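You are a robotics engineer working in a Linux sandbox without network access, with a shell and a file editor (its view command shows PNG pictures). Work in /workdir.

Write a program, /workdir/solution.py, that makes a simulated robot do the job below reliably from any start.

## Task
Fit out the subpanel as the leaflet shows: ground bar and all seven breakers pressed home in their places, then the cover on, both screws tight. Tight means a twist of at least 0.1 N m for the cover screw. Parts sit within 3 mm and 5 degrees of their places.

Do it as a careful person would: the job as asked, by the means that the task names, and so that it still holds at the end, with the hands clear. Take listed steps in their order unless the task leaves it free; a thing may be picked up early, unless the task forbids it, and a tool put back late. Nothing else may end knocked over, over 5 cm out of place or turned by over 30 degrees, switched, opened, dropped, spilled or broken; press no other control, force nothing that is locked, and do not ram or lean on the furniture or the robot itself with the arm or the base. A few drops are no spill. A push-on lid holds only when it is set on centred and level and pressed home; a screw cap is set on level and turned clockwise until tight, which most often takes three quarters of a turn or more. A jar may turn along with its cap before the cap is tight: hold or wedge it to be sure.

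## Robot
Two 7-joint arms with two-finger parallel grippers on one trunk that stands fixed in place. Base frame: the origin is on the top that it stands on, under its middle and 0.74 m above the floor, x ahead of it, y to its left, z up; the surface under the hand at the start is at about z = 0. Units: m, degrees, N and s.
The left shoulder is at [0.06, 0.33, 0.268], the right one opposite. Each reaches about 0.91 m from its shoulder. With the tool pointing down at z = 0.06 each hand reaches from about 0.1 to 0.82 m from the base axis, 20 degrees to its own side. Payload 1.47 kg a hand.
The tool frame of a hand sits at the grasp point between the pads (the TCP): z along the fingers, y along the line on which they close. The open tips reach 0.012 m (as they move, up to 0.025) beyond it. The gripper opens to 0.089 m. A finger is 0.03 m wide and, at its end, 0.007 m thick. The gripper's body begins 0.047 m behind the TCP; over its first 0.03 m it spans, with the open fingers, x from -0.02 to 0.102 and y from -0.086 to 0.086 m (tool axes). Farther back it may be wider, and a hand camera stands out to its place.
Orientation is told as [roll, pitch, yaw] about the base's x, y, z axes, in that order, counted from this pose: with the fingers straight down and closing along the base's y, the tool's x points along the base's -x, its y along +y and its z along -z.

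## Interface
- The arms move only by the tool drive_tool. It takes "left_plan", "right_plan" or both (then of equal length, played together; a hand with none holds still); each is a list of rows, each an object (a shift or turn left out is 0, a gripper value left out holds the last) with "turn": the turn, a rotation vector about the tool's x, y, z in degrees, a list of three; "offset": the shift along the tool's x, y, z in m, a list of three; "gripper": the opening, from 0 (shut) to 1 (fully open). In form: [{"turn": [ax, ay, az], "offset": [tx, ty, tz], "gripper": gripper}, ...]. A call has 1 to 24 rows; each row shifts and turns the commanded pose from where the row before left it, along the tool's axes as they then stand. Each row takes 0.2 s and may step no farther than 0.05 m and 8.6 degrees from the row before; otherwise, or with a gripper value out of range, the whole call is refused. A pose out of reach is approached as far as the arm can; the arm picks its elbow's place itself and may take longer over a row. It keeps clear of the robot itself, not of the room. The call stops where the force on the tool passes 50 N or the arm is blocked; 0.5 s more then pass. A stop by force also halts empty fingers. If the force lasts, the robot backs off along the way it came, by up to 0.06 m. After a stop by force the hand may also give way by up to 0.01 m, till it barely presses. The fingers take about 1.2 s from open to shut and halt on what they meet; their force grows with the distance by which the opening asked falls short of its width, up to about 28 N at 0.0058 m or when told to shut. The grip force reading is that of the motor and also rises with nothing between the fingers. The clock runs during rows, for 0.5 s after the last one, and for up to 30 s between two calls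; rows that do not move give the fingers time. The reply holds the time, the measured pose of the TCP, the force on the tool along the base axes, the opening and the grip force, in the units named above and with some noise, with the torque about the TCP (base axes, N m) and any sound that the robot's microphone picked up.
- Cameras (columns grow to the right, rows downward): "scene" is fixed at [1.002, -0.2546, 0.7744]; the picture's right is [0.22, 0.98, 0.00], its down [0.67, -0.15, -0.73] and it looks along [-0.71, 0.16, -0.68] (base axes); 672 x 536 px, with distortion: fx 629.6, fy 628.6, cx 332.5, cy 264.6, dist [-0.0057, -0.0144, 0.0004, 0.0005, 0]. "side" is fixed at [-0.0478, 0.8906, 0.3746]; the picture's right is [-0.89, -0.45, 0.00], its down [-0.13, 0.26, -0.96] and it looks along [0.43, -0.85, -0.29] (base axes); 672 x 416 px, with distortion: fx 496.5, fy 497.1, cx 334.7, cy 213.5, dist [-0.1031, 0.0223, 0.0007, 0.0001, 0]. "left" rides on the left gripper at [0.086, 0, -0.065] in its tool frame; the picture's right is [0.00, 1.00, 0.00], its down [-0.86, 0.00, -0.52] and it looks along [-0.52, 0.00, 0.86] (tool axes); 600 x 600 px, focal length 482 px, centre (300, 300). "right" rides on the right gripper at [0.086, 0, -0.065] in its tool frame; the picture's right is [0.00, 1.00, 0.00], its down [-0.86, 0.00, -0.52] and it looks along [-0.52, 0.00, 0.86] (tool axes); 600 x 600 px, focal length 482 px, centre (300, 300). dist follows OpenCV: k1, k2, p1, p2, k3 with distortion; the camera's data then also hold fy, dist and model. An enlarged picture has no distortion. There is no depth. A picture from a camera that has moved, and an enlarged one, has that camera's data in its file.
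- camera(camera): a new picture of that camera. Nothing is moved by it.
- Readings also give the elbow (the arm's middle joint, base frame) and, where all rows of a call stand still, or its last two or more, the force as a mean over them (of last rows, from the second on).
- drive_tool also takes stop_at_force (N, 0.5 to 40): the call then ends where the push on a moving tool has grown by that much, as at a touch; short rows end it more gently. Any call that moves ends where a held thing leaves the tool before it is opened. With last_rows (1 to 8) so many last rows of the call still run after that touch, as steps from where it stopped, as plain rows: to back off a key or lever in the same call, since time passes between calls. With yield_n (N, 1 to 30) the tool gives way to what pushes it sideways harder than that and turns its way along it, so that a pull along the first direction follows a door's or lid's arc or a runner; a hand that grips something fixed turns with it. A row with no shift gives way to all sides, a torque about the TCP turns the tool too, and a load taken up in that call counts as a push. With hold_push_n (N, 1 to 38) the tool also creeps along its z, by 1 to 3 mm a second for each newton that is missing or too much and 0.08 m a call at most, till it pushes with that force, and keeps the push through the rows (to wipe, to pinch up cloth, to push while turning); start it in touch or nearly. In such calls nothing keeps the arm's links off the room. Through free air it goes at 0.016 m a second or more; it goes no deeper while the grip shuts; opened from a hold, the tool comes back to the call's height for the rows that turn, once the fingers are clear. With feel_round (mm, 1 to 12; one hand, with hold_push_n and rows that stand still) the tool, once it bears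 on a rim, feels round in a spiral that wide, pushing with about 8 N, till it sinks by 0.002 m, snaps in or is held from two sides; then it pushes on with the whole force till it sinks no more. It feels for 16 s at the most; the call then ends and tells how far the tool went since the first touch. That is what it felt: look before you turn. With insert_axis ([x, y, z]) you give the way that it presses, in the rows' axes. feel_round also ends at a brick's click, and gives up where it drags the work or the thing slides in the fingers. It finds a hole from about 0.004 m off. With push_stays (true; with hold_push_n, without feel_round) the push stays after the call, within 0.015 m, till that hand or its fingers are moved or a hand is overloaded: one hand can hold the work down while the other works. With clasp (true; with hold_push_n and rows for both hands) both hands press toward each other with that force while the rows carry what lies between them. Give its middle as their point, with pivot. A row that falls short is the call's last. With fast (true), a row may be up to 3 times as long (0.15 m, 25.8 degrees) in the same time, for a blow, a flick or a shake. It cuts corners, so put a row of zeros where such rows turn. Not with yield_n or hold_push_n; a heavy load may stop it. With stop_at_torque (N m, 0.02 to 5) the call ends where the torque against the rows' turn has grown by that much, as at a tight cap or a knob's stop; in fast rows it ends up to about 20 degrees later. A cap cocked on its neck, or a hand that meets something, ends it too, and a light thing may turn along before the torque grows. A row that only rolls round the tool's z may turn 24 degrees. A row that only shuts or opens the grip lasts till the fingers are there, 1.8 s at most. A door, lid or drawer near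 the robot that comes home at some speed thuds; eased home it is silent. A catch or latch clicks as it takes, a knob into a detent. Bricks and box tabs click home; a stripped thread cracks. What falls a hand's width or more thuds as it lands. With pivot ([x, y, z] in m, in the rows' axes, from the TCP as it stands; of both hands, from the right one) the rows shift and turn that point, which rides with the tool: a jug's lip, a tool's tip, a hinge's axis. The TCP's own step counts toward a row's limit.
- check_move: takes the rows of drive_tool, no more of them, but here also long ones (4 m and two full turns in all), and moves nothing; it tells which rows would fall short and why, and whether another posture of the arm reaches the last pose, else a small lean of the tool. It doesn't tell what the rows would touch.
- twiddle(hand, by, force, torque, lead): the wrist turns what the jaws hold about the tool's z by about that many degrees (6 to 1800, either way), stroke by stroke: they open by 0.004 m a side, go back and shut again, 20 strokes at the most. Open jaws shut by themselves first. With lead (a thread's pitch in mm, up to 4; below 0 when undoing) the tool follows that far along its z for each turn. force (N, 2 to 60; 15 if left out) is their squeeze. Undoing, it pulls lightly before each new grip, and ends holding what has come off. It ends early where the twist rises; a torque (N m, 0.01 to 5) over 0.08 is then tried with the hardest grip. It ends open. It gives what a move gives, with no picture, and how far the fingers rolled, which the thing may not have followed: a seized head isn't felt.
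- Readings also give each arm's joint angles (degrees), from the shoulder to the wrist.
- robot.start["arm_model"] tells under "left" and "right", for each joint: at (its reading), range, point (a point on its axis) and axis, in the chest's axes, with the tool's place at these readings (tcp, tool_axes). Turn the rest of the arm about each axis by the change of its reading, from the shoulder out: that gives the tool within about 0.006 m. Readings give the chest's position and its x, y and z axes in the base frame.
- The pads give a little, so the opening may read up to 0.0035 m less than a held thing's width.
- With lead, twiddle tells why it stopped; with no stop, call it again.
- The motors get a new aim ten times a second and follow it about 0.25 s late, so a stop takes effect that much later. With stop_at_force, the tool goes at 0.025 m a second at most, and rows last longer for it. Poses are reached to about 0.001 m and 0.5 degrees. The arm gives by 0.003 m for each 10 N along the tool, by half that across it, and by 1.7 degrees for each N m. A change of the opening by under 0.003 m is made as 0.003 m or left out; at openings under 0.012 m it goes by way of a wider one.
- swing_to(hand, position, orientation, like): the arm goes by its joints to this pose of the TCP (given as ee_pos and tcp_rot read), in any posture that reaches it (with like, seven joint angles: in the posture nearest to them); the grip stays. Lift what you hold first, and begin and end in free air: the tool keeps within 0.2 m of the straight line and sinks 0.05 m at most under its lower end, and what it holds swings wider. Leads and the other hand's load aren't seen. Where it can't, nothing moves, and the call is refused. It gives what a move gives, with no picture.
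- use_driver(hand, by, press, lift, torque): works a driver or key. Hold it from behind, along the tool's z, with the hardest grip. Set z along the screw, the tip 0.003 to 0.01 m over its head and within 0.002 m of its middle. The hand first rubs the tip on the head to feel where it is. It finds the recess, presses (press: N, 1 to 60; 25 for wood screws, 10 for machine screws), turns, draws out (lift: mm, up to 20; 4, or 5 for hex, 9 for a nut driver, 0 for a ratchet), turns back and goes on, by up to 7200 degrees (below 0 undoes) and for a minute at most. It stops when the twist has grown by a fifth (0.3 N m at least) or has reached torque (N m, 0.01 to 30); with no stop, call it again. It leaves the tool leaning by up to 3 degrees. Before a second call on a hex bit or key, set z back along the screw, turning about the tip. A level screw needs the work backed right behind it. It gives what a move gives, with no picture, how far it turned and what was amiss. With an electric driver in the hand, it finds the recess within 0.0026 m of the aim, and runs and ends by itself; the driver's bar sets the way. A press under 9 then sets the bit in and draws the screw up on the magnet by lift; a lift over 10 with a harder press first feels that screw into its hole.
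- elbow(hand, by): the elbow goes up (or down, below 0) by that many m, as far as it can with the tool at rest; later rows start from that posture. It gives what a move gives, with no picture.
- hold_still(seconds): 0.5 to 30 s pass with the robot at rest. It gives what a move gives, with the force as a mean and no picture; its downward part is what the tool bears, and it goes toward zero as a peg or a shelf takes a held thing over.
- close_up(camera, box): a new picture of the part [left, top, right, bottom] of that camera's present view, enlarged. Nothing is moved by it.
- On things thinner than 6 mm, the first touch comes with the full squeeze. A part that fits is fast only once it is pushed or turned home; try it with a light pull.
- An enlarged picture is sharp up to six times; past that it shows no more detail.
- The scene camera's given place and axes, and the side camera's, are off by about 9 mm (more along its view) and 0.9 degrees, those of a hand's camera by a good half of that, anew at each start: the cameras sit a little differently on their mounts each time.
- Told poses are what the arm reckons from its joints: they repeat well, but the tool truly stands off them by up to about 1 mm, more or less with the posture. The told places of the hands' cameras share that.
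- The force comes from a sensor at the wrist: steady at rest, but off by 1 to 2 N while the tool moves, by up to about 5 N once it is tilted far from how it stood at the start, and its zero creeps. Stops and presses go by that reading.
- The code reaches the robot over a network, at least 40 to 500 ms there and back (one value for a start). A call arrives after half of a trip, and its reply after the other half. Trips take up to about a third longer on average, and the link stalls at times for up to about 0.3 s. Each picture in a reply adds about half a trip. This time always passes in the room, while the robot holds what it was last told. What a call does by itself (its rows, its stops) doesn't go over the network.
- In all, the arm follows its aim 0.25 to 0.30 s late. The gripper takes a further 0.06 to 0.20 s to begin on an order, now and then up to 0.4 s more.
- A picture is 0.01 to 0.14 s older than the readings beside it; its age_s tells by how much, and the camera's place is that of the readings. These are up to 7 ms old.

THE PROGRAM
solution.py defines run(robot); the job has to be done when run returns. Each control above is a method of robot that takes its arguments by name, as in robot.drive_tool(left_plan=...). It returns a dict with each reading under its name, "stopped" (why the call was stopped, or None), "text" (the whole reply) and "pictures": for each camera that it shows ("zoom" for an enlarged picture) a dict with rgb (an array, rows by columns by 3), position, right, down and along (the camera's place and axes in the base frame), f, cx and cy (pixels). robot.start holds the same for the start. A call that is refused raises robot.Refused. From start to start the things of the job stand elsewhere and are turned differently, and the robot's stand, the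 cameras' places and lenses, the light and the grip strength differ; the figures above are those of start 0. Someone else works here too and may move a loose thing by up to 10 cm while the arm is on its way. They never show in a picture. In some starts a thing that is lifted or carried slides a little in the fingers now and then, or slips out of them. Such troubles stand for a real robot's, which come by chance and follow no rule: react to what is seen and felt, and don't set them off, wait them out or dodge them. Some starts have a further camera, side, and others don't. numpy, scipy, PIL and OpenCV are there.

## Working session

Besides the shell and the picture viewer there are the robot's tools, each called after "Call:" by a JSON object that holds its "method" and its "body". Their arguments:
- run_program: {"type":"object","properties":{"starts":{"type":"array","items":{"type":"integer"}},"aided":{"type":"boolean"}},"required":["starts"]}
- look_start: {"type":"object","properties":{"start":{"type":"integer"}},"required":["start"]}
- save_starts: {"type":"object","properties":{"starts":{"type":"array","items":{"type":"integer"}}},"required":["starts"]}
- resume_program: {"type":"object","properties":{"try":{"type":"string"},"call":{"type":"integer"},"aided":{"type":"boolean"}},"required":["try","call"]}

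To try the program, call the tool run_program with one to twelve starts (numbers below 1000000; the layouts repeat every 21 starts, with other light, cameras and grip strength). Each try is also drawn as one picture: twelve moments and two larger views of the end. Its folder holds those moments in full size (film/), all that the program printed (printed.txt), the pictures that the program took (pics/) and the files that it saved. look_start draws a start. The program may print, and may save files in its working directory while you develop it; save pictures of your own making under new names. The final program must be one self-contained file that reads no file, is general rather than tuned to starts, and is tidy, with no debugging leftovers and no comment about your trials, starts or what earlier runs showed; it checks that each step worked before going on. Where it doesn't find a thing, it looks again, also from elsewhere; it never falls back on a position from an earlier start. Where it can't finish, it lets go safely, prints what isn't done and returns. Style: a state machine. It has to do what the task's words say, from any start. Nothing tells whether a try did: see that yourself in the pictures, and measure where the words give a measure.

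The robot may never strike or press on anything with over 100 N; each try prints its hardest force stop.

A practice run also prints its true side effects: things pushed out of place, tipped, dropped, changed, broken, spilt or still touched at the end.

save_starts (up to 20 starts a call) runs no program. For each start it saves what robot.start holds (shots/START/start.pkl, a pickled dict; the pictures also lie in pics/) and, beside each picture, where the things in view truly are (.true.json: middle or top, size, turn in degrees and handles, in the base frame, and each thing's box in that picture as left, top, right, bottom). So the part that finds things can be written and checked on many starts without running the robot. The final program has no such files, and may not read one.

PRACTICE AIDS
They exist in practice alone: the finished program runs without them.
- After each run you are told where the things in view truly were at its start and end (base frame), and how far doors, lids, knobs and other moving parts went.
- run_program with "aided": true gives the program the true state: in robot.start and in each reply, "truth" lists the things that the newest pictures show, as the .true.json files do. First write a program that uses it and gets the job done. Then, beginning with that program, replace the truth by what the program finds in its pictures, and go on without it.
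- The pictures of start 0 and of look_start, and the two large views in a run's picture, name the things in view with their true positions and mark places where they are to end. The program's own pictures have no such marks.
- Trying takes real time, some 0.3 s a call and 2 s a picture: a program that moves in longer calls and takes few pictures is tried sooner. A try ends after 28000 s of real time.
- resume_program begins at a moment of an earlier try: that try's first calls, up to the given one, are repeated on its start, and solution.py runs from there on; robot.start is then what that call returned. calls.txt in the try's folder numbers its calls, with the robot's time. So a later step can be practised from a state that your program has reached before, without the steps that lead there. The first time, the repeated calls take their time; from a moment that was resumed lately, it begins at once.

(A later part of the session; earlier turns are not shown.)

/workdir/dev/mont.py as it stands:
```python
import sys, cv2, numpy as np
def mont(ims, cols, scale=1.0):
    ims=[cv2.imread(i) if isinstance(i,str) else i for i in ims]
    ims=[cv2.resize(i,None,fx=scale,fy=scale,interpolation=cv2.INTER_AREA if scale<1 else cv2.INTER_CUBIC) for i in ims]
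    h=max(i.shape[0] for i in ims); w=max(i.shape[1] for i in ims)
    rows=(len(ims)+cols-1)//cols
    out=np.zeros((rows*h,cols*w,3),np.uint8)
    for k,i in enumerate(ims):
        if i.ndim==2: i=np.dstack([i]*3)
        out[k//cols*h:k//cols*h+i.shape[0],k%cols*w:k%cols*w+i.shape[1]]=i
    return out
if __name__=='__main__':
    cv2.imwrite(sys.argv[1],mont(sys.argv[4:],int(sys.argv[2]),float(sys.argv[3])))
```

```bash
cd /workdir; ls runs/003_start0 runs/003_start0/*/; cat runs/003_start0/calls.txt; head -c 600 runs/003_start0/printed.txt; grep -n "time_s\|dict_keys" runs/003_start0/printed.txt | cut -c1-200
```

```text
runs/003_start0:
calls.txt
film
film.png
pics
printed.txt
solution.py

runs/003_start0/film/:
00_0s.png
01_0s.png
02_0s.png
03_5s.png
04_5s.png
05_5s.png
06_5s.png
07_5s.png
08_5s.png
09_5s.png
10_5s.png
11_5s.png

runs/003_start0/pics/:
000_left.json
000_left.png
000_right.json
000_right.png
000_scene.json
000_scene.png
000_side.json
000_side.png
002_right.json
002_right.png
003_zoom.json
003_zoom.png
004_zoom.json
004_zoom.png
005_zoom.json
005_zoom.png
006_zoom.json
006_zoom.png
008_right.json
008_right.png
1 1.3 s swing_to
2 1.4 s camera
3 1.6 s close_up
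4 1.8 s close_up
5 2.0 s close_up
6 2.1 s close_up
7 3.9 s swing_to
8 4.0 s camera
9 5.1 s drive_tool
10 5.2 s check_move
3.13.15 (main, Aug  5 2026, 12:25:43) [GCC 15.3.0] /workdir/runs/003_start0 ['Refused', 'start']
[{'name': 'steel cover', 'centre': [0.38, -0.362, 0.011], 'size': [0.278, 0.172, 0.022], 'yaw': -92.0, 'tilt': 0, 'foot_top_z': [0.0, 0.022]}, {'name': 'red double breaker', 'centre': [0.446, 0.112, 0.027], 'size': [0.053, 0.074, 0.07], 'yaw': -174.0, 'tilt': 90, 'foot_top_z': [0.0, 0.053]}, {'name': 'yellow breaker', 'centre': [0.346, 0.17, 0.013], 'size': [0.025, 0.074, 0.07], 'yaw': -94.0, 'tilt': 90, 'foot_top_z': [0.0, 0.025]}, {'name': 'yellow breaker', 'centre': [0.121, 0.165, 0.013], 'size'3:time_s: 1.3
22:dict_keys(['stopped', 'text', 'time_s', 'left_ee_pos', 'left_tcp_rot', 'left_wrist_force', 'left_torque', 'left_opening', 'left_gripper_force', 'left_joint angles', 'left_elbow', 'right_ee_pos', 'r
24:dict_keys(['stopped', 'text', 'taken', 'truth', 'pictures'])
29:time_s: 5.1
49:dict_keys(['stopped', 'text', 'time_s', 'left_ee_pos', 'left_tcp_rot', 'left_wrist_force', 'left_torque', 'left_opening', 'left_gripper_force', 'left_joint angles', 'left_elbow', 'right_ee_pos', 'r
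51:dict_keys(['stopped', 'text', 'right hand would fall short', 'truth', 'pictures'])
```

```bash
cd /workdir; python3 - <<'E'
import cv2,sys
sys.path.insert(0,'dev')
from mont import mont
p='runs/003_start0/pics/'
ims=[cv2.imread(p+f)[::-1,::-1].copy() for f in ['002_right.png','006_zoom.png','005_zoom.png','008_right.png','004_zoom.png','003_zoom.png']]
cv2.imwrite('v/a.png',mont(ims,3))
E
```

```text
(no output)
```

View /workdir/v/a.png

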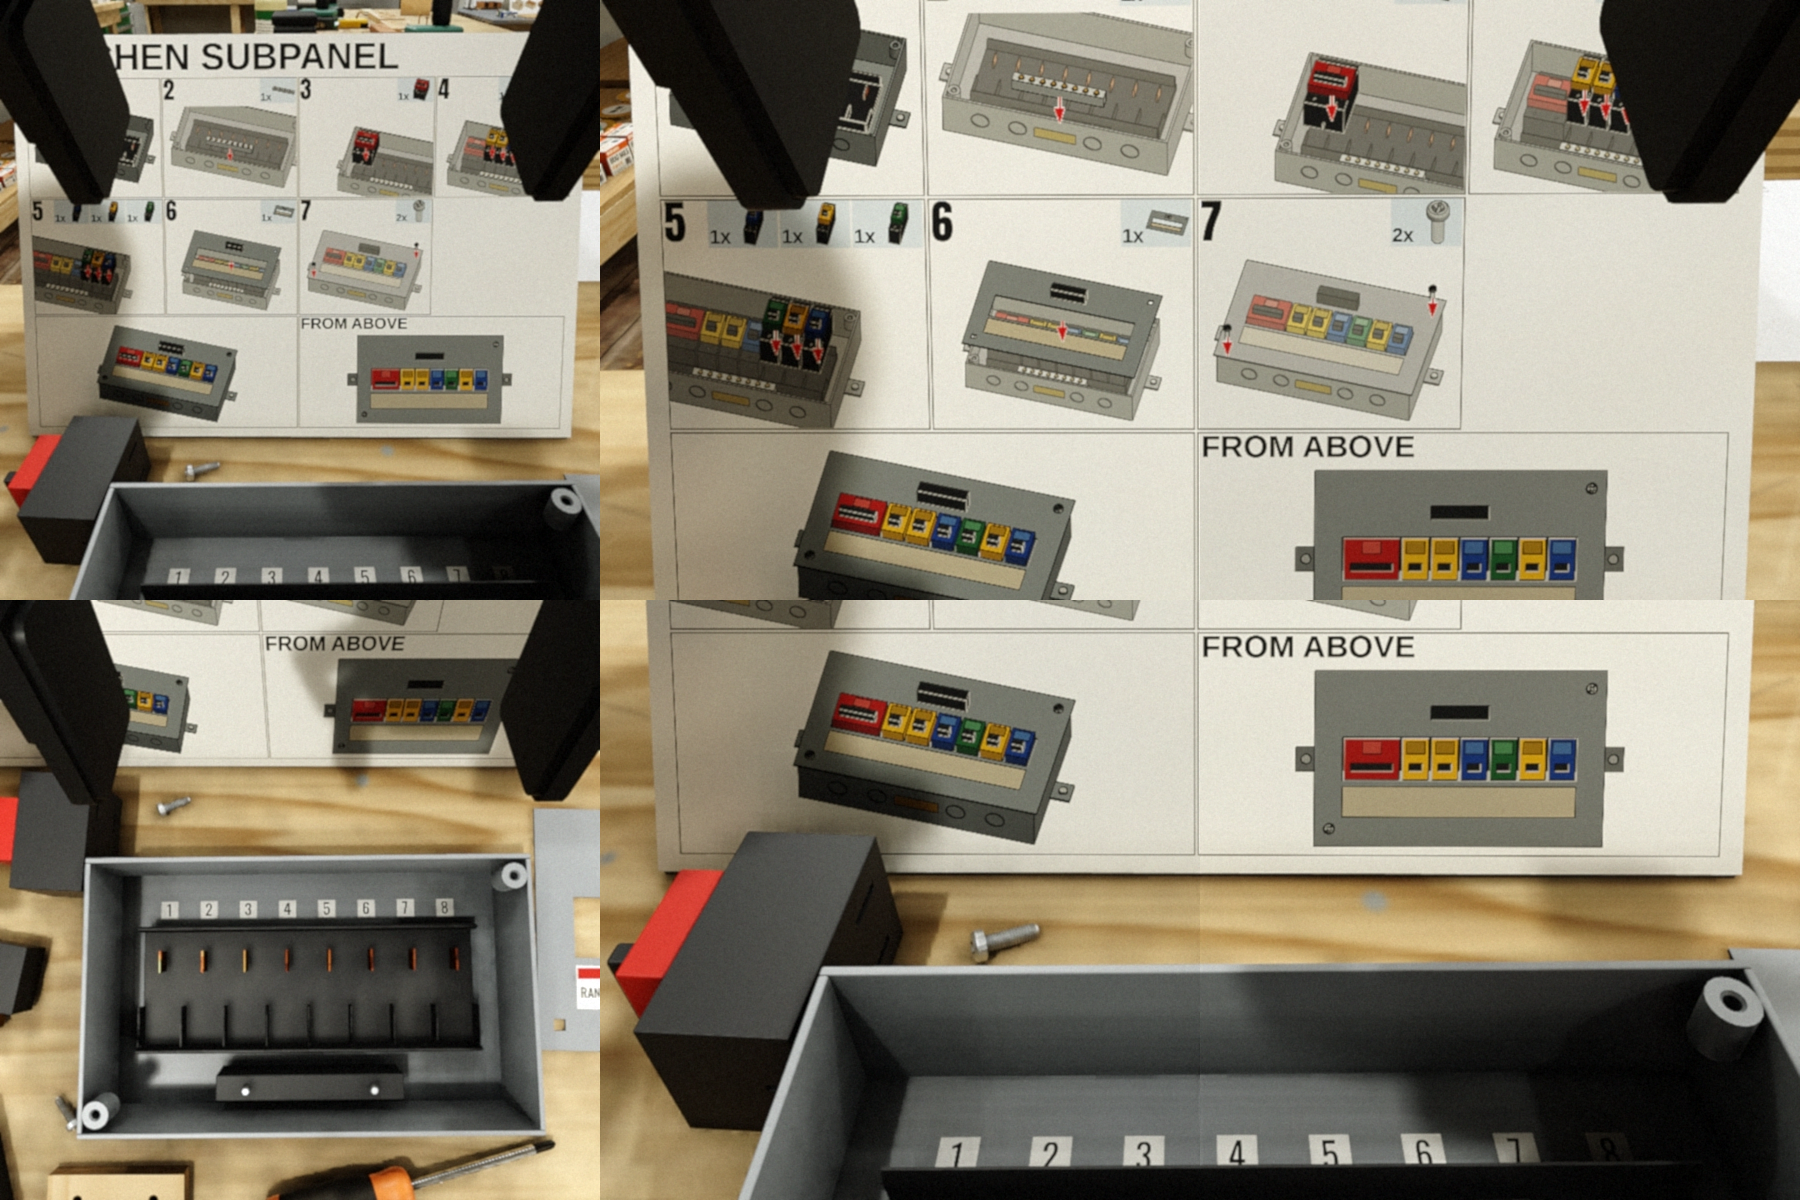

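```bash
cd /workdir
cat > dev/base.py <<'E'
import numpy as np, pickle
from scipy.spatial.transform import Rotation as Rot
R0=np.diag([-1.,1,-1])
def pose(R,p):
    T=np.eye(4); T[:3,:3]=R; T[:3,3]=p; return T
def rpy(r,p,y): return Rot.from_euler('xyz',[r,p,y],degrees=True).as_matrix()@R0
def to_rpy(R): return Rot.from_matrix(R@R0).as_euler('xyz',degrees=True)
s,c=0.516,np.sqrt(1-0.516**2)
MOUNT=pose(np.array([[0,1,0],[-c,0,-s],[-s,0,c]]).T,[0.086,0,-0.065])
def view(target,dist,yaw,tilt=0):
    """tool pose whose camera looks at target from dist; tilt=0: straight down, >0 looks toward yaw direction"""
    R=rpy(0,31.06-tilt,yaw); Rc=R@MOUNT[:3,:3]
    pc=np.array(target)-dist*Rc[:,2]
    return pose(R,pc-R@MOUNT[:3,3])
class Bot:
    def __init__(s,robot): s.r=robot; s.last=robot.start; s.pics=[]
    def T(s,h): return pose(rpy(*s.last[h+'_tcp_rot']),s.last[h+'_ee_pos'])
    def swing(s,h,T,like=None):
        kw={} if like is None else {'like':[float(v) for v in like]}
        try: s.last=s.r.swing_to(hand=h,position=T[:3,3].tolist(),orientation=to_rpy(T[:3,:3]).tolist(),**kw)
        except s.r.Refused as e: print('refused',e); return False
        print(h,'swing',s.last['time_s'],s.last['stopped'],s.last[h+'_joint angles'],np.round(s.T(h)[:3,3]-T[:3,3],4)); return True
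    def drive(s,h,rows,**kw):
        s.last=s.r.drive_tool(**{h+'_plan':rows},**kw); return s.last
    def grip(s,h,w): return s.drive(h,[{'gripper':min(1,w/0.089)}])
    def snap(s,cam,box=None,tag=''):
        p=s.r.camera(camera=cam)['pictures'][cam] if box is None else s.r.close_up(camera=cam,box=box)['pictures']['zoom']
        p=dict(p); p['cam']=cam; p['tag']=tag; p['state']={k:v for k,v in s.last.items() if k not in('pictures','text','arm_model')}
        s.pics.append(p); return p
    def save(s): pickle.dump(s.pics,open('pics.pkl','wb'))
E
cat > solution.py <<'E'
import sys; sys.path.insert(0,'/workdir/dev')
from base import *
def run(robot):
    b=Bot(robot)
    b.snap('side',[200,0,420,140],'hands'); b.snap('scene',[260,30,460,220],'hand')
    b.swing('left',pose(rpy(0,0,0),[0.35,0.40,0.3]))
    for tgt,d,yaw,tilt in [((.36,-.06,0),.36,0,0),((.36,-.06,0),.30,0,25),((.36,-.06,0),.33,60,20),((.36,-.06,0),.33,100,20),((.36,-.06,0),.33,-60,25),((.36,-.06,0),.33,-100,25),((.36,-.06,0),.36,-170,25),
         ((.38,-.36,0),.33,0,0),((.38,-.36,0),.28,0,40),((.38,-.36,0),.3,90,35),((.38,-.36,0),.3,-90,35),((.21,-.12,0),.25,0,0),((.21,.06,0),.22,30,10),((.1,-.1,0),.22,60,10),((.47,.04,0),.25,40,5)]:
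        if b.swing('right',view(tgt,d,yaw,tilt)):
            b.snap('right',tag=str((tgt,d,yaw,tilt))); b.snap('right',[150,150,450,450])
    b.swing('right',pose(rpy(0,0,0),[0.35,-0.35,0.3]))
    for tgt,d,yaw,tilt in [((.22,.29,0.03),.22,0,0),((.22,.29,0.03),.22,0,30),((.22,.29,0.03),.22,-80,40),((.22,.29,0.03),.22,80,40),((.34,.17,0.01),.2,0,0),((.34,.17,0.01),.2,0,45),((.34,.17,0.01),.22,-90,40),
          ((.34,.3,0.01),.18,0,0),((.34,.3,0.01),.18,0,45),((.34,.3,0.01),.2,-110,45),((.34,.3,0.01),.2,160,45),((.446,.11,0.03),.22,-90,45),((.446,.11,0.03),.25,-45,10),((.0,0,0.1),.4,-130,60)]:
        if b.swing('left',view(tgt,d,yaw,tilt)):
            b.snap('left',tag=str((tgt,d,yaw,tilt))); b.snap('left',[150,150,450,450])
    b.swing('left',pose(rpy(0,0,0),[0.35,0.40,0.2]))
    for w in (0.089,0.06,0.03,0.012,0):
        b.grip('left',w); b.snap('left',tag=f'w{w}')
    b.snap('side',[100,0,400,250],'hands');b.snap('scene',[472,80,672,300],'hands')
    b.save()
E
```

```text
(no output)
```

Call:
{"method": "run_program", "body": {"starts": [0]}}

```text
start 0: the program ran to its end; ended at 106 s after 102 calls; force stops 0; side effects: none; picture: runs/004_start0/film.png
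truly, at the start (base frame, m): steel cover middle [0.38, -0.362, 0.011], turned -92.0 degrees; red double breaker middle [0.446, 0.112, 0.027], turned -174.0 degrees; yellow breaker middle [0.346, 0.17, 0.013], turned -94.0 degrees; yellow breaker middle [0.121, 0.165, 0.013], turned 101.0 degrees; blue breaker middle [0.097, -0.103, 0.013], turned 48.0 degrees; green breaker middle [0.222, 0.183, 0.013], turned -159.0 degrees; yellow breaker middle [0.221, 0.288, 0.035], turned -74.0 degrees; blue breaker middle [0.213, 0.381, 0.013], turned -139.0 degrees; ground bar middle [0.342, 0.304, 0.006], turned 69.0 degrees; cover screw middle [0.475, 0.036, 0.004], turned -5.0 degrees; cover screw middle [0.261, 0.107, 0.004], turned 39.0 degrees; subpanel leaflet middle [0.6, -0.035, 0.133], turned -91.0 degrees; subpanel screwdriver middle [0.215, -0.126, 0.015], turned -76.0 degrees; screw block middle [0.208, 0.068, 0.007], turned -90.0 degrees
truly, at the end (base frame, m): steel cover middle [0.38, -0.362, 0.011], turned -92.0 degrees; red double breaker middle [0.446, 0.112, 0.027], turned -174.0 degrees; yellow breaker middle [0.346, 0.17, 0.013], turned -94.0 degrees; yellow breaker middle [0.121, 0.165, 0.013], turned 101.0 degrees; blue breaker middle [0.097, -0.103, 0.013], turned 48.0 degrees; green breaker middle [0.222, 0.183, 0.013], turned -159.0 degrees; yellow breaker middle [0.221, 0.288, 0.035], turned -74.0 degrees; blue breaker middle [0.213, 0.381, 0.013], turned -139.0 degrees; ground bar middle [0.342, 0.304, 0.006], turned 69.0 degrees; cover screw middle [0.475, 0.036, 0.004], turned -5.0 degrees; cover screw middle [0.261, 0.107, 0.004], turned 39.0 degrees; red handwheel middle [0.38, -0.537, 0.01], turned -90.0 degrees; blue handwheel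 middle [0.31, -0.537, 0.01], turned -90.0 degrees; blue handwheel middle [0.45, -0.537, 0.01], turned -90.0 degrees; red handwheel middle [0.24, -0.537, 0.01], turned -90.0 degrees; bonnet nut middle [0.38, -0.607, 0.008], turned -90.0 degrees
03]
right swing 18.6 None [115.3, -23.6, -61.6, 128.6, -17.5, 61.8, -56.4] [-0.0001 -0.0002  0.0001]
right swing 20.3 None [105.3, -12.4, -57.0, 125.9, -8.9, 55.8, -26.5] [0.0003 0.0002 0.    ]
right swing 22.9 None [37.4, -5.0, 1.1, 119.8, -3.2, 60.2, 29.9] [-0.0001  0.     -0.0002]
right swing 27.1 None [-117.4, -73.8, 72.6, 104.5, 43.5, 121.6, 123.5] [-0.0001 -0.0004 -0.0003]
right swing 30.3 None [-22.0, -59.1, 15.0, 172.0, 17.3, 58.4, 158.8] [-0.0002  0.0001 -0.0001]
right swing 33.0 None [21.6, -28.4, -40.2, 144.6, -16.2, 60.0, 83.5] [ 0.0004 -0.0002  0.0002]
right swing 37.0 None [48.5, -30.8, -34.2, 147.5, -23.4, 61.9, -60.0] [-0.0002  0.0001 -0.0004]
right swing 39.8 None [94.0, -17.5, -57.7, 141.2, 5.1, 72.8, -142.1] [-0.0002  0.0001 -0.    ]
right swing 42.4 None [46.8, 14.6, 16.1, 115.8, 7.9, 68.3, -150.9] [ 0.0003  0.0002 -0.0003]
right swing 44.7 None [101.0, -18.9, -26.5, 150.9, -2.3, 66.5, -161.4] [-0.0002 -0.0002 -0.0004]
right swing 48.4 None [18.1, 78.8, 95.2, 41.7, -75.4, 125.9, -154.9] [ 0.0004 -0.0003 -0.0004]
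right swing 51.7 None [-90.3, 81.3, 136.9, 131.6, -48.7, 115.9, -124.7] [-0.0006 -0.0005  0.0001]
left swing 53.0 None [76.9, -46.3, -64.9, 147.7, -25.0, 88.8, -140.2] [-0.0001  0.     -0.0001]
refused it found no way there; nothing moved
left swing 58.0 None [78.0, -71.1, -48.8, 163.6, 136.3, -73.6, -15.1] [ 0.0004  0.0002 -0.0002]
left swing 62.0 None [141.7, -74.7, -60.6, 160.5, 126.2, -92.9, -155.3] [-0.0002 -0.0003 -0.0001]
left swing 67.0 None [-4.0, 47.3, 37.3, 89.9, 168.4, -78.6, 35.5] [-0.     -0.0005 -0.0001]
left swing 70.4 None [108.1, -10.2, -55.4, 145.7, 145.8, -36.2, 79.7] [ 0.     -0.0003  0.0002]
left swing 74.0 None [-7.3, -29.1, 25.6, 159.9, 28.6, 47.9, 86.2] [-0.0004  0.0004  0.0002]
left swing 77.0 None [-102.1, -87.1, 82.7, 122.4, 59.7, 116.0, 128.9] [-0.0003 -0.0002 -0.0005]
left swing 81.7 None [59.9, -18.1, -37.5, 155.6, 146.0, -29.9, 50.8] [-0.001   0.0004 -0.0004]
left swing 85.2 None [-40.8, -20.5, 31.7, 154.9, 28.5, 54.0, 39.5] [-0.0005  0.0002  0.0002]
left swing 87.3 None [4.5, -6.7, 5.0, 143.9, -2.5, 56.5, -9.1] [-0.0002 -0.0004 -0.    ]
left swing 90.5 None [4.7, -5.4, 13.0, 139.2, 21.1, 43.7, 92.9] [-0.0003  0.0001  0.0002]
left swing 93.2 None [82.6, 28.5, -60.1, 101.1, 16.0, 84.6, 152.0] [ 0.0003 -0.0004 -0.0002]
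left swing 96.2 None [19.9, -64.0, -2.5, 155.5, 25.2, 98.6, 70.7] [ 0.0002 -0.     -0.0003]
left swing 98.9 None [-55.2, -41.4, 36.8, 150.3, 25.6, 67.1, 143.9] [0.0002 0.     0.    ]
```

```bash
cd /workdir; d=$(ls -d runs/* | tail -1); cat $d/printed.txt | cut -c1-200
```

```text
left swing 1.7 None [62.1, -63.9, -44.7, 133.0, -39.5, 99.5, -149.3] [-0.0003  0.0009  0.    ]
right swing 3.2 None [13.9, 15.0, 18.3, 93.8, 11.5, 98.6, -148.4] [0.0001 0.0003 0.0005]
right swing 5.4 None [54.7, -14.3, -9.6, 136.1, 2.5, 62.3, -135.8] [-0.0005 -0.0001 -0.0003]
right swing 8.0 None [128.4, -46.3, -67.7, 124.2, -39.4, 91.4, -162.8] [ 0.0002 -0.0002 -0.0003]
right swing 14.3 None [-32.8, -32.8, 64.6, 128.0, 19.6, 72.2, 100.1] [ 0.0001  0.0003 -0.0003]
right swing 18.6 None [115.3, -23.6, -61.6, 128.6, -17.5, 61.8, -56.4] [-0.0001 -0.0002  0.0001]
right swing 20.3 None [105.3, -12.4, -57.0, 125.9, -8.9, 55.8, -26.5] [0.0003 0.0002 0.    ]
right swing 22.9 None [37.4, -5.0, 1.1, 119.8, -3.2, 60.2, 29.9] [-0.0001  0.     -0.0002]
right swing 27.1 None [-117.4, -73.8, 72.6, 104.5, 43.5, 121.6, 123.5] [-0.0001 -0.0004 -0.0003]
right swing 30.3 None [-22.0, -59.1, 15.0, 172.0, 17.3, 58.4, 158.8] [-0.0002  0.0001 -0.0001]
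right swing 33.0 None [21.6, -28.4, -40.2, 144.6, -16.2, 60.0, 83.5] [ 0.0004 -0.0002  0.0002]
right swing 37.0 None [48.5, -30.8, -34.2, 147.5, -23.4, 61.9, -60.0] [-0.0002  0.0001 -0.0004]
right swing 39.8 None [94.0, -17.5, -57.7, 141.2, 5.1, 72.8, -142.1] [-0.0002  0.0001 -0.    ]
right swing 42.4 None [46.8, 14.6, 16.1, 115.8, 7.9, 68.3, -150.9] [ 0.0003  0.0002 -0.0003]
right swing 44.7 None [101.0, -18.9, -26.5, 150.9, -2.3, 66.5, -161.4] [-0.0002 -0.0002 -0.0004]
right swing 48.4 None [18.1, 78.8, 95.2, 41.7, -75.4, 125.9, -154.9] [ 0.0004 -0.0003 -0.0004]
right swing 51.7 None [-90.3, 81.3, 136.9, 131.6, -48.7, 115.9, -124.7] [-0.0006 -0.0005  0.0001]
left swing 53.0 None [76.9, -46.3, -64.9, 147.7, -25.0, 88.8, -140.2] [-0.0001  0.     -0.0001]
refused it found no way there; nothing moved
left swing 58.0 None [78.0, -71.1, -48.8, 163.6, 136.3, -73.6, -15.1] [ 0.0004  0.0002 -0.0002]
left swing 62.0 None [141.7, -74.7, -60.6, 160.5, 126.2, -92.9, -155.3] [-0.0002 -0.0003 -0.0001]
left swing 67.0 None [-4.0, 47.3, 37.3, 89.9, 168.4, -78.6, 35.5] [-0.     -0.0005 -0.0001]
left swing 70.4 None [108.1, -10.2, -55.4, 145.7, 145.8, -36.2, 79.7] [ 0.     -0.0003  0.0002]
left swing 74.0 None [-7.3, -29.1, 25.6, 159.9, 28.6, 47.9, 86.2] [-0.0004  0.0004  0.0002]
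left swing 77.0 None [-102.1, -87.1, 82.7, 122.4, 59.7, 116.0, 128.9] [-0.0003 -0.0002 -0.0005]
left swing 81.7 None [59.9, -18.1, -37.5, 155.6, 146.0, -29.9, 50.8] [-0.001   0.0004 -0.0004]
left swing 85.2 None [-40.8, -20.5, 31.7, 154.9, 28.5, 54.0, 39.5] [-0.0005  0.0002  0.0002]
left swing 87.3 None [4.5, -6.7, 5.0, 143.9, -2.5, 56.5, -9.1] [-0.0002 -0.0004 -0.    ]
left swing 90.5 None [4.7, -5.4, 13.0, 139.2, 21.1, 43.7, 92.9] [-0.0003  0.0001  0.0002]
left swing 93.2 None [82.6, 28.5, -60.1, 101.1, 16.0, 84.6, 152.0] [ 0.0003 -0.0004 -0.0002]
left swing 96.2 None [19.9, -64.0, -2.5, 155.5, 25.2, 98.6, 70.7] [ 0.0002 -0.     -0.0003]
left swing 98.9 None [-55.2, -41.4, 36.8, 150.3, 25.6, 67.1, 143.9] [0.0002 0.     0.    ]
```

```bash
cd /workdir; cat > dev/show.py <<'E'
import sys,pickle,cv2,numpy as np
sys.path.insert(0,'/workdir/dev')
from mont import mont
# show.py pkl cols scale idx...
P=pickle.load(open(sys.argv[1],'rb'))
ims=[]
for i in sys.argv[4:]:
    p=P[int(i)]; im=p['rgb'][:,:,::-1].copy()
    cv2.putText(im,i,(5,22),0,0.8,(255,0,255),2); ims.append(im)
cv2.imwrite('/workdir/v/a.png',mont(ims,int(sys.argv[2]),float(sys.argv[3])))
E
python3 -c "
import pickle
P=pickle.load(open('runs/004_start0/pics.pkl','rb'))
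print([(i,p['tag']) for i,p in enumerate(P) if p['tag']])"
python3 dev/show.py runs/004_start0/pics.pkl 3 1 2 4 6 10 16 18
```

```text
[(0, 'hands'), (1, 'hand'), (2, '((0.36, -0.06, 0), 0.36, 0, 0)'), (4, '((0.36, -0.06, 0), 0.3, 0, 25)'), (6, '((0.36, -0.06, 0), 0.33, 60, 20)'), (8, '((0.36, -0.06, 0), 0.33, 100, 20)'), (10, '((0.36, -0.06, 0), 0.33, -60, 25)'), (12, '((0.36, -0.06, 0), 0.33, -100, 25)'), (14, '((0.36, -0.06, 0), 0.36, -170, 25)'), (16, '((0.38, -0.36, 0), 0.33, 0, 0)'), (18, '((0.38, -0.36, 0), 0.28, 0, 40)'), (20, '((0.38, -0.36, 0), 0.3, 90, 35)'), (22, '((0.38, -0.36, 0), 0.3, -90, 35)'), (24, '((0.21, -0.12, 0), 0.25, 0, 0)'), (26, '((0.21, 0.06, 0), 0.22, 30, 10)'), (28, '((0.1, -0.1, 0), 0.22, 60, 10)'), (30, '((0.47, 0.04, 0), 0.25, 40, 5)'), (32, '((0.22, 0.29, 0.03), 0.22, 0, 0)'), (34, '((0.22, 0.29, 0.03), 0.22, -80, 40)'), (36, '((0.22, 0.29, 0.03), 0.22, 80, 40)'), (38, '((0.34, 0.17, 0.01), 0.2, 0, 0)'), (40, '((0.34, 0.17, 0.01), 0.2, 0, 45)'), (42, '((0.34, 0.17, 0.01), 0.22, -90, 40)'), (44, '((0.34, 0.3, 0.01), 0.18, 0, 0)'), (46, '((0.34, 0.3, 0.01), 0.18, 0, 45)'), (48, '((0.34, 0.3, 0.01), 0.2, -110, 45)'), (50, '((0.34, 0.3, 0.01), 0.2, 160, 45)'), (52, '((0.446, 0.11, 0.03), 0.22, -90, 45)'), (54, '((0.446, 0.11, 0.03), 0.25, -45, 10)'), (56, '((0.0, 0, 0.1), 0.4, -130, 60)'), (58, 'w0.089'), (59, 'w0.06'), (60, 'w0.03'), (61, 'w0.012'), (62, 'w0'), (63, 'hands'), (64, 'hands')]
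```

View /workdir/v/a.png

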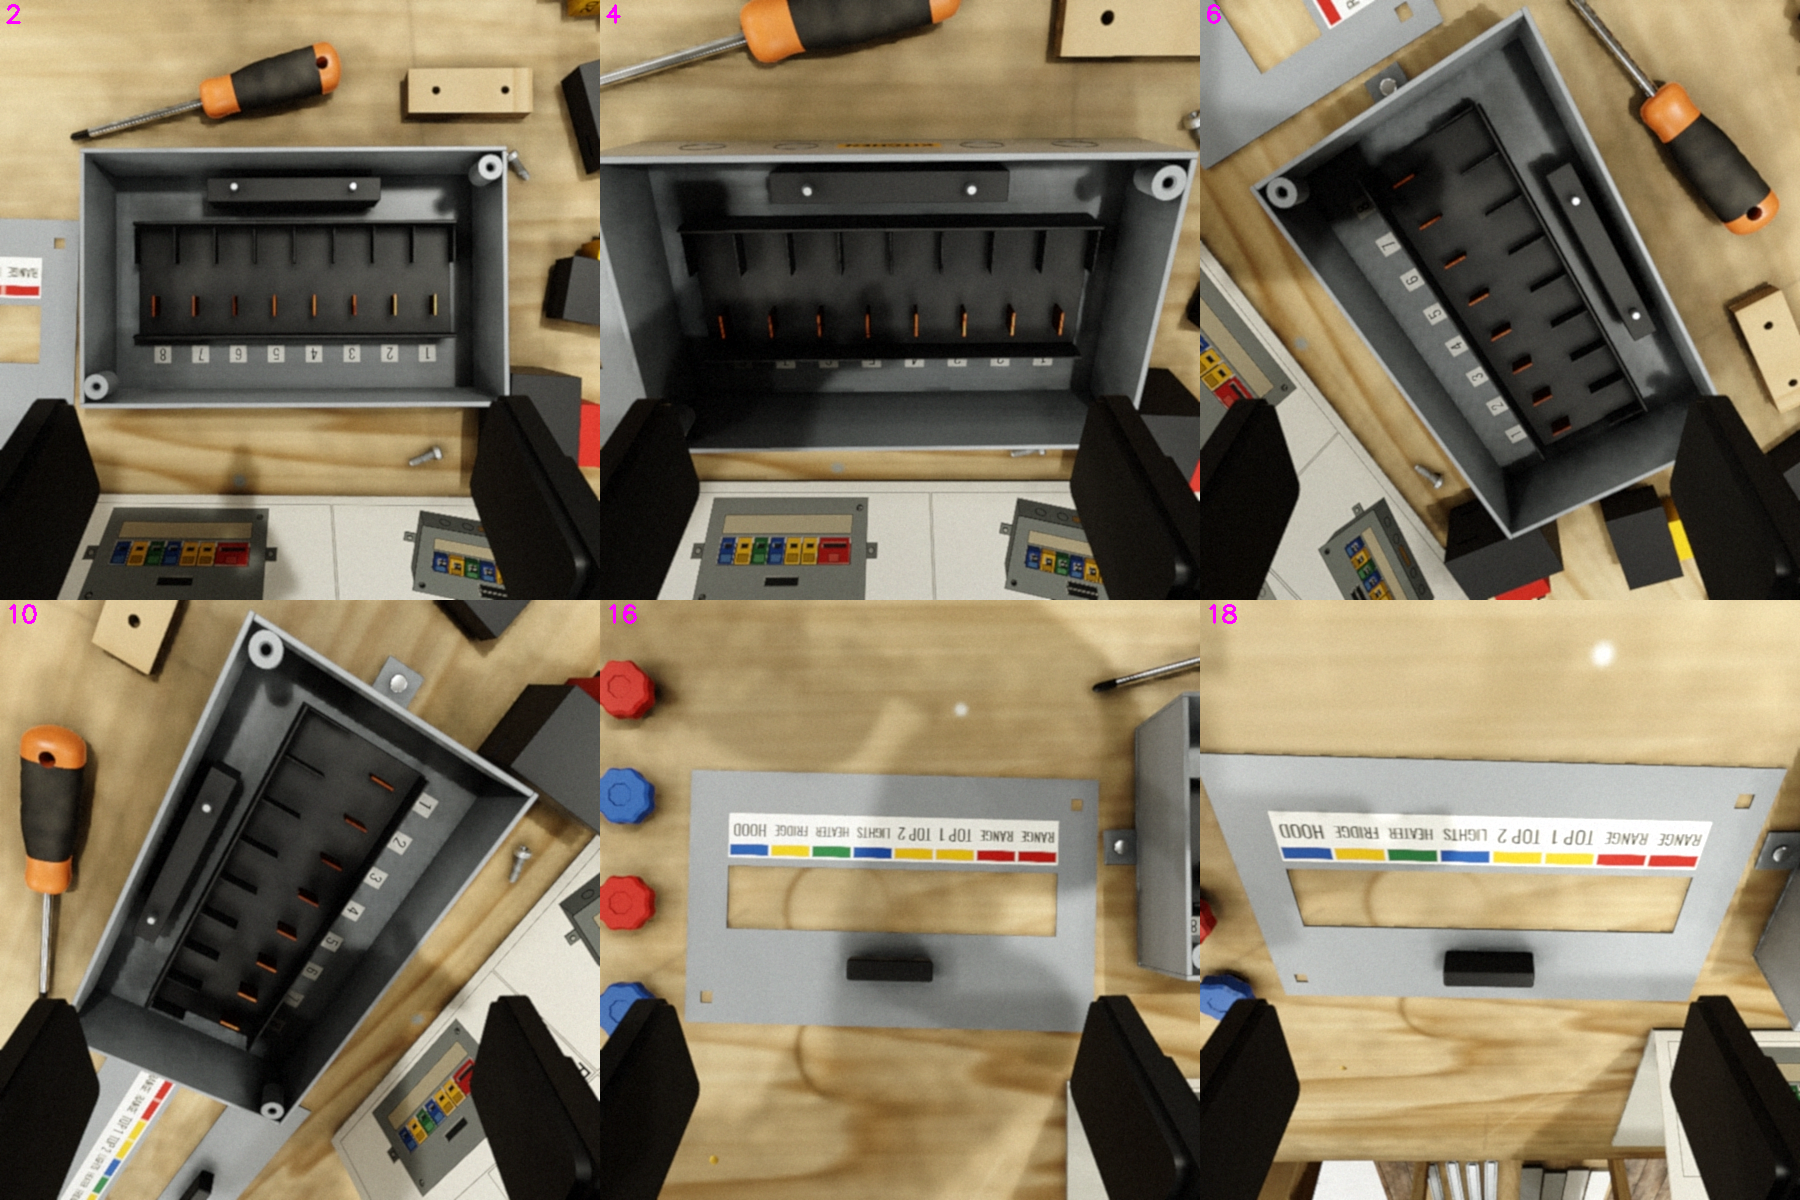

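```bash
cd /workdir; python3 dev/show.py runs/004_start0/pics.pkl 4 0.8 33 35 37 39 45 47 49 51 53 31 56 27; cp v/a.png v/b.png; python3 dev/show.py runs/004_start0/pics.pkl 4 0.75 58 59 60 62 0 1 63 64
```

```text
(no output)
```

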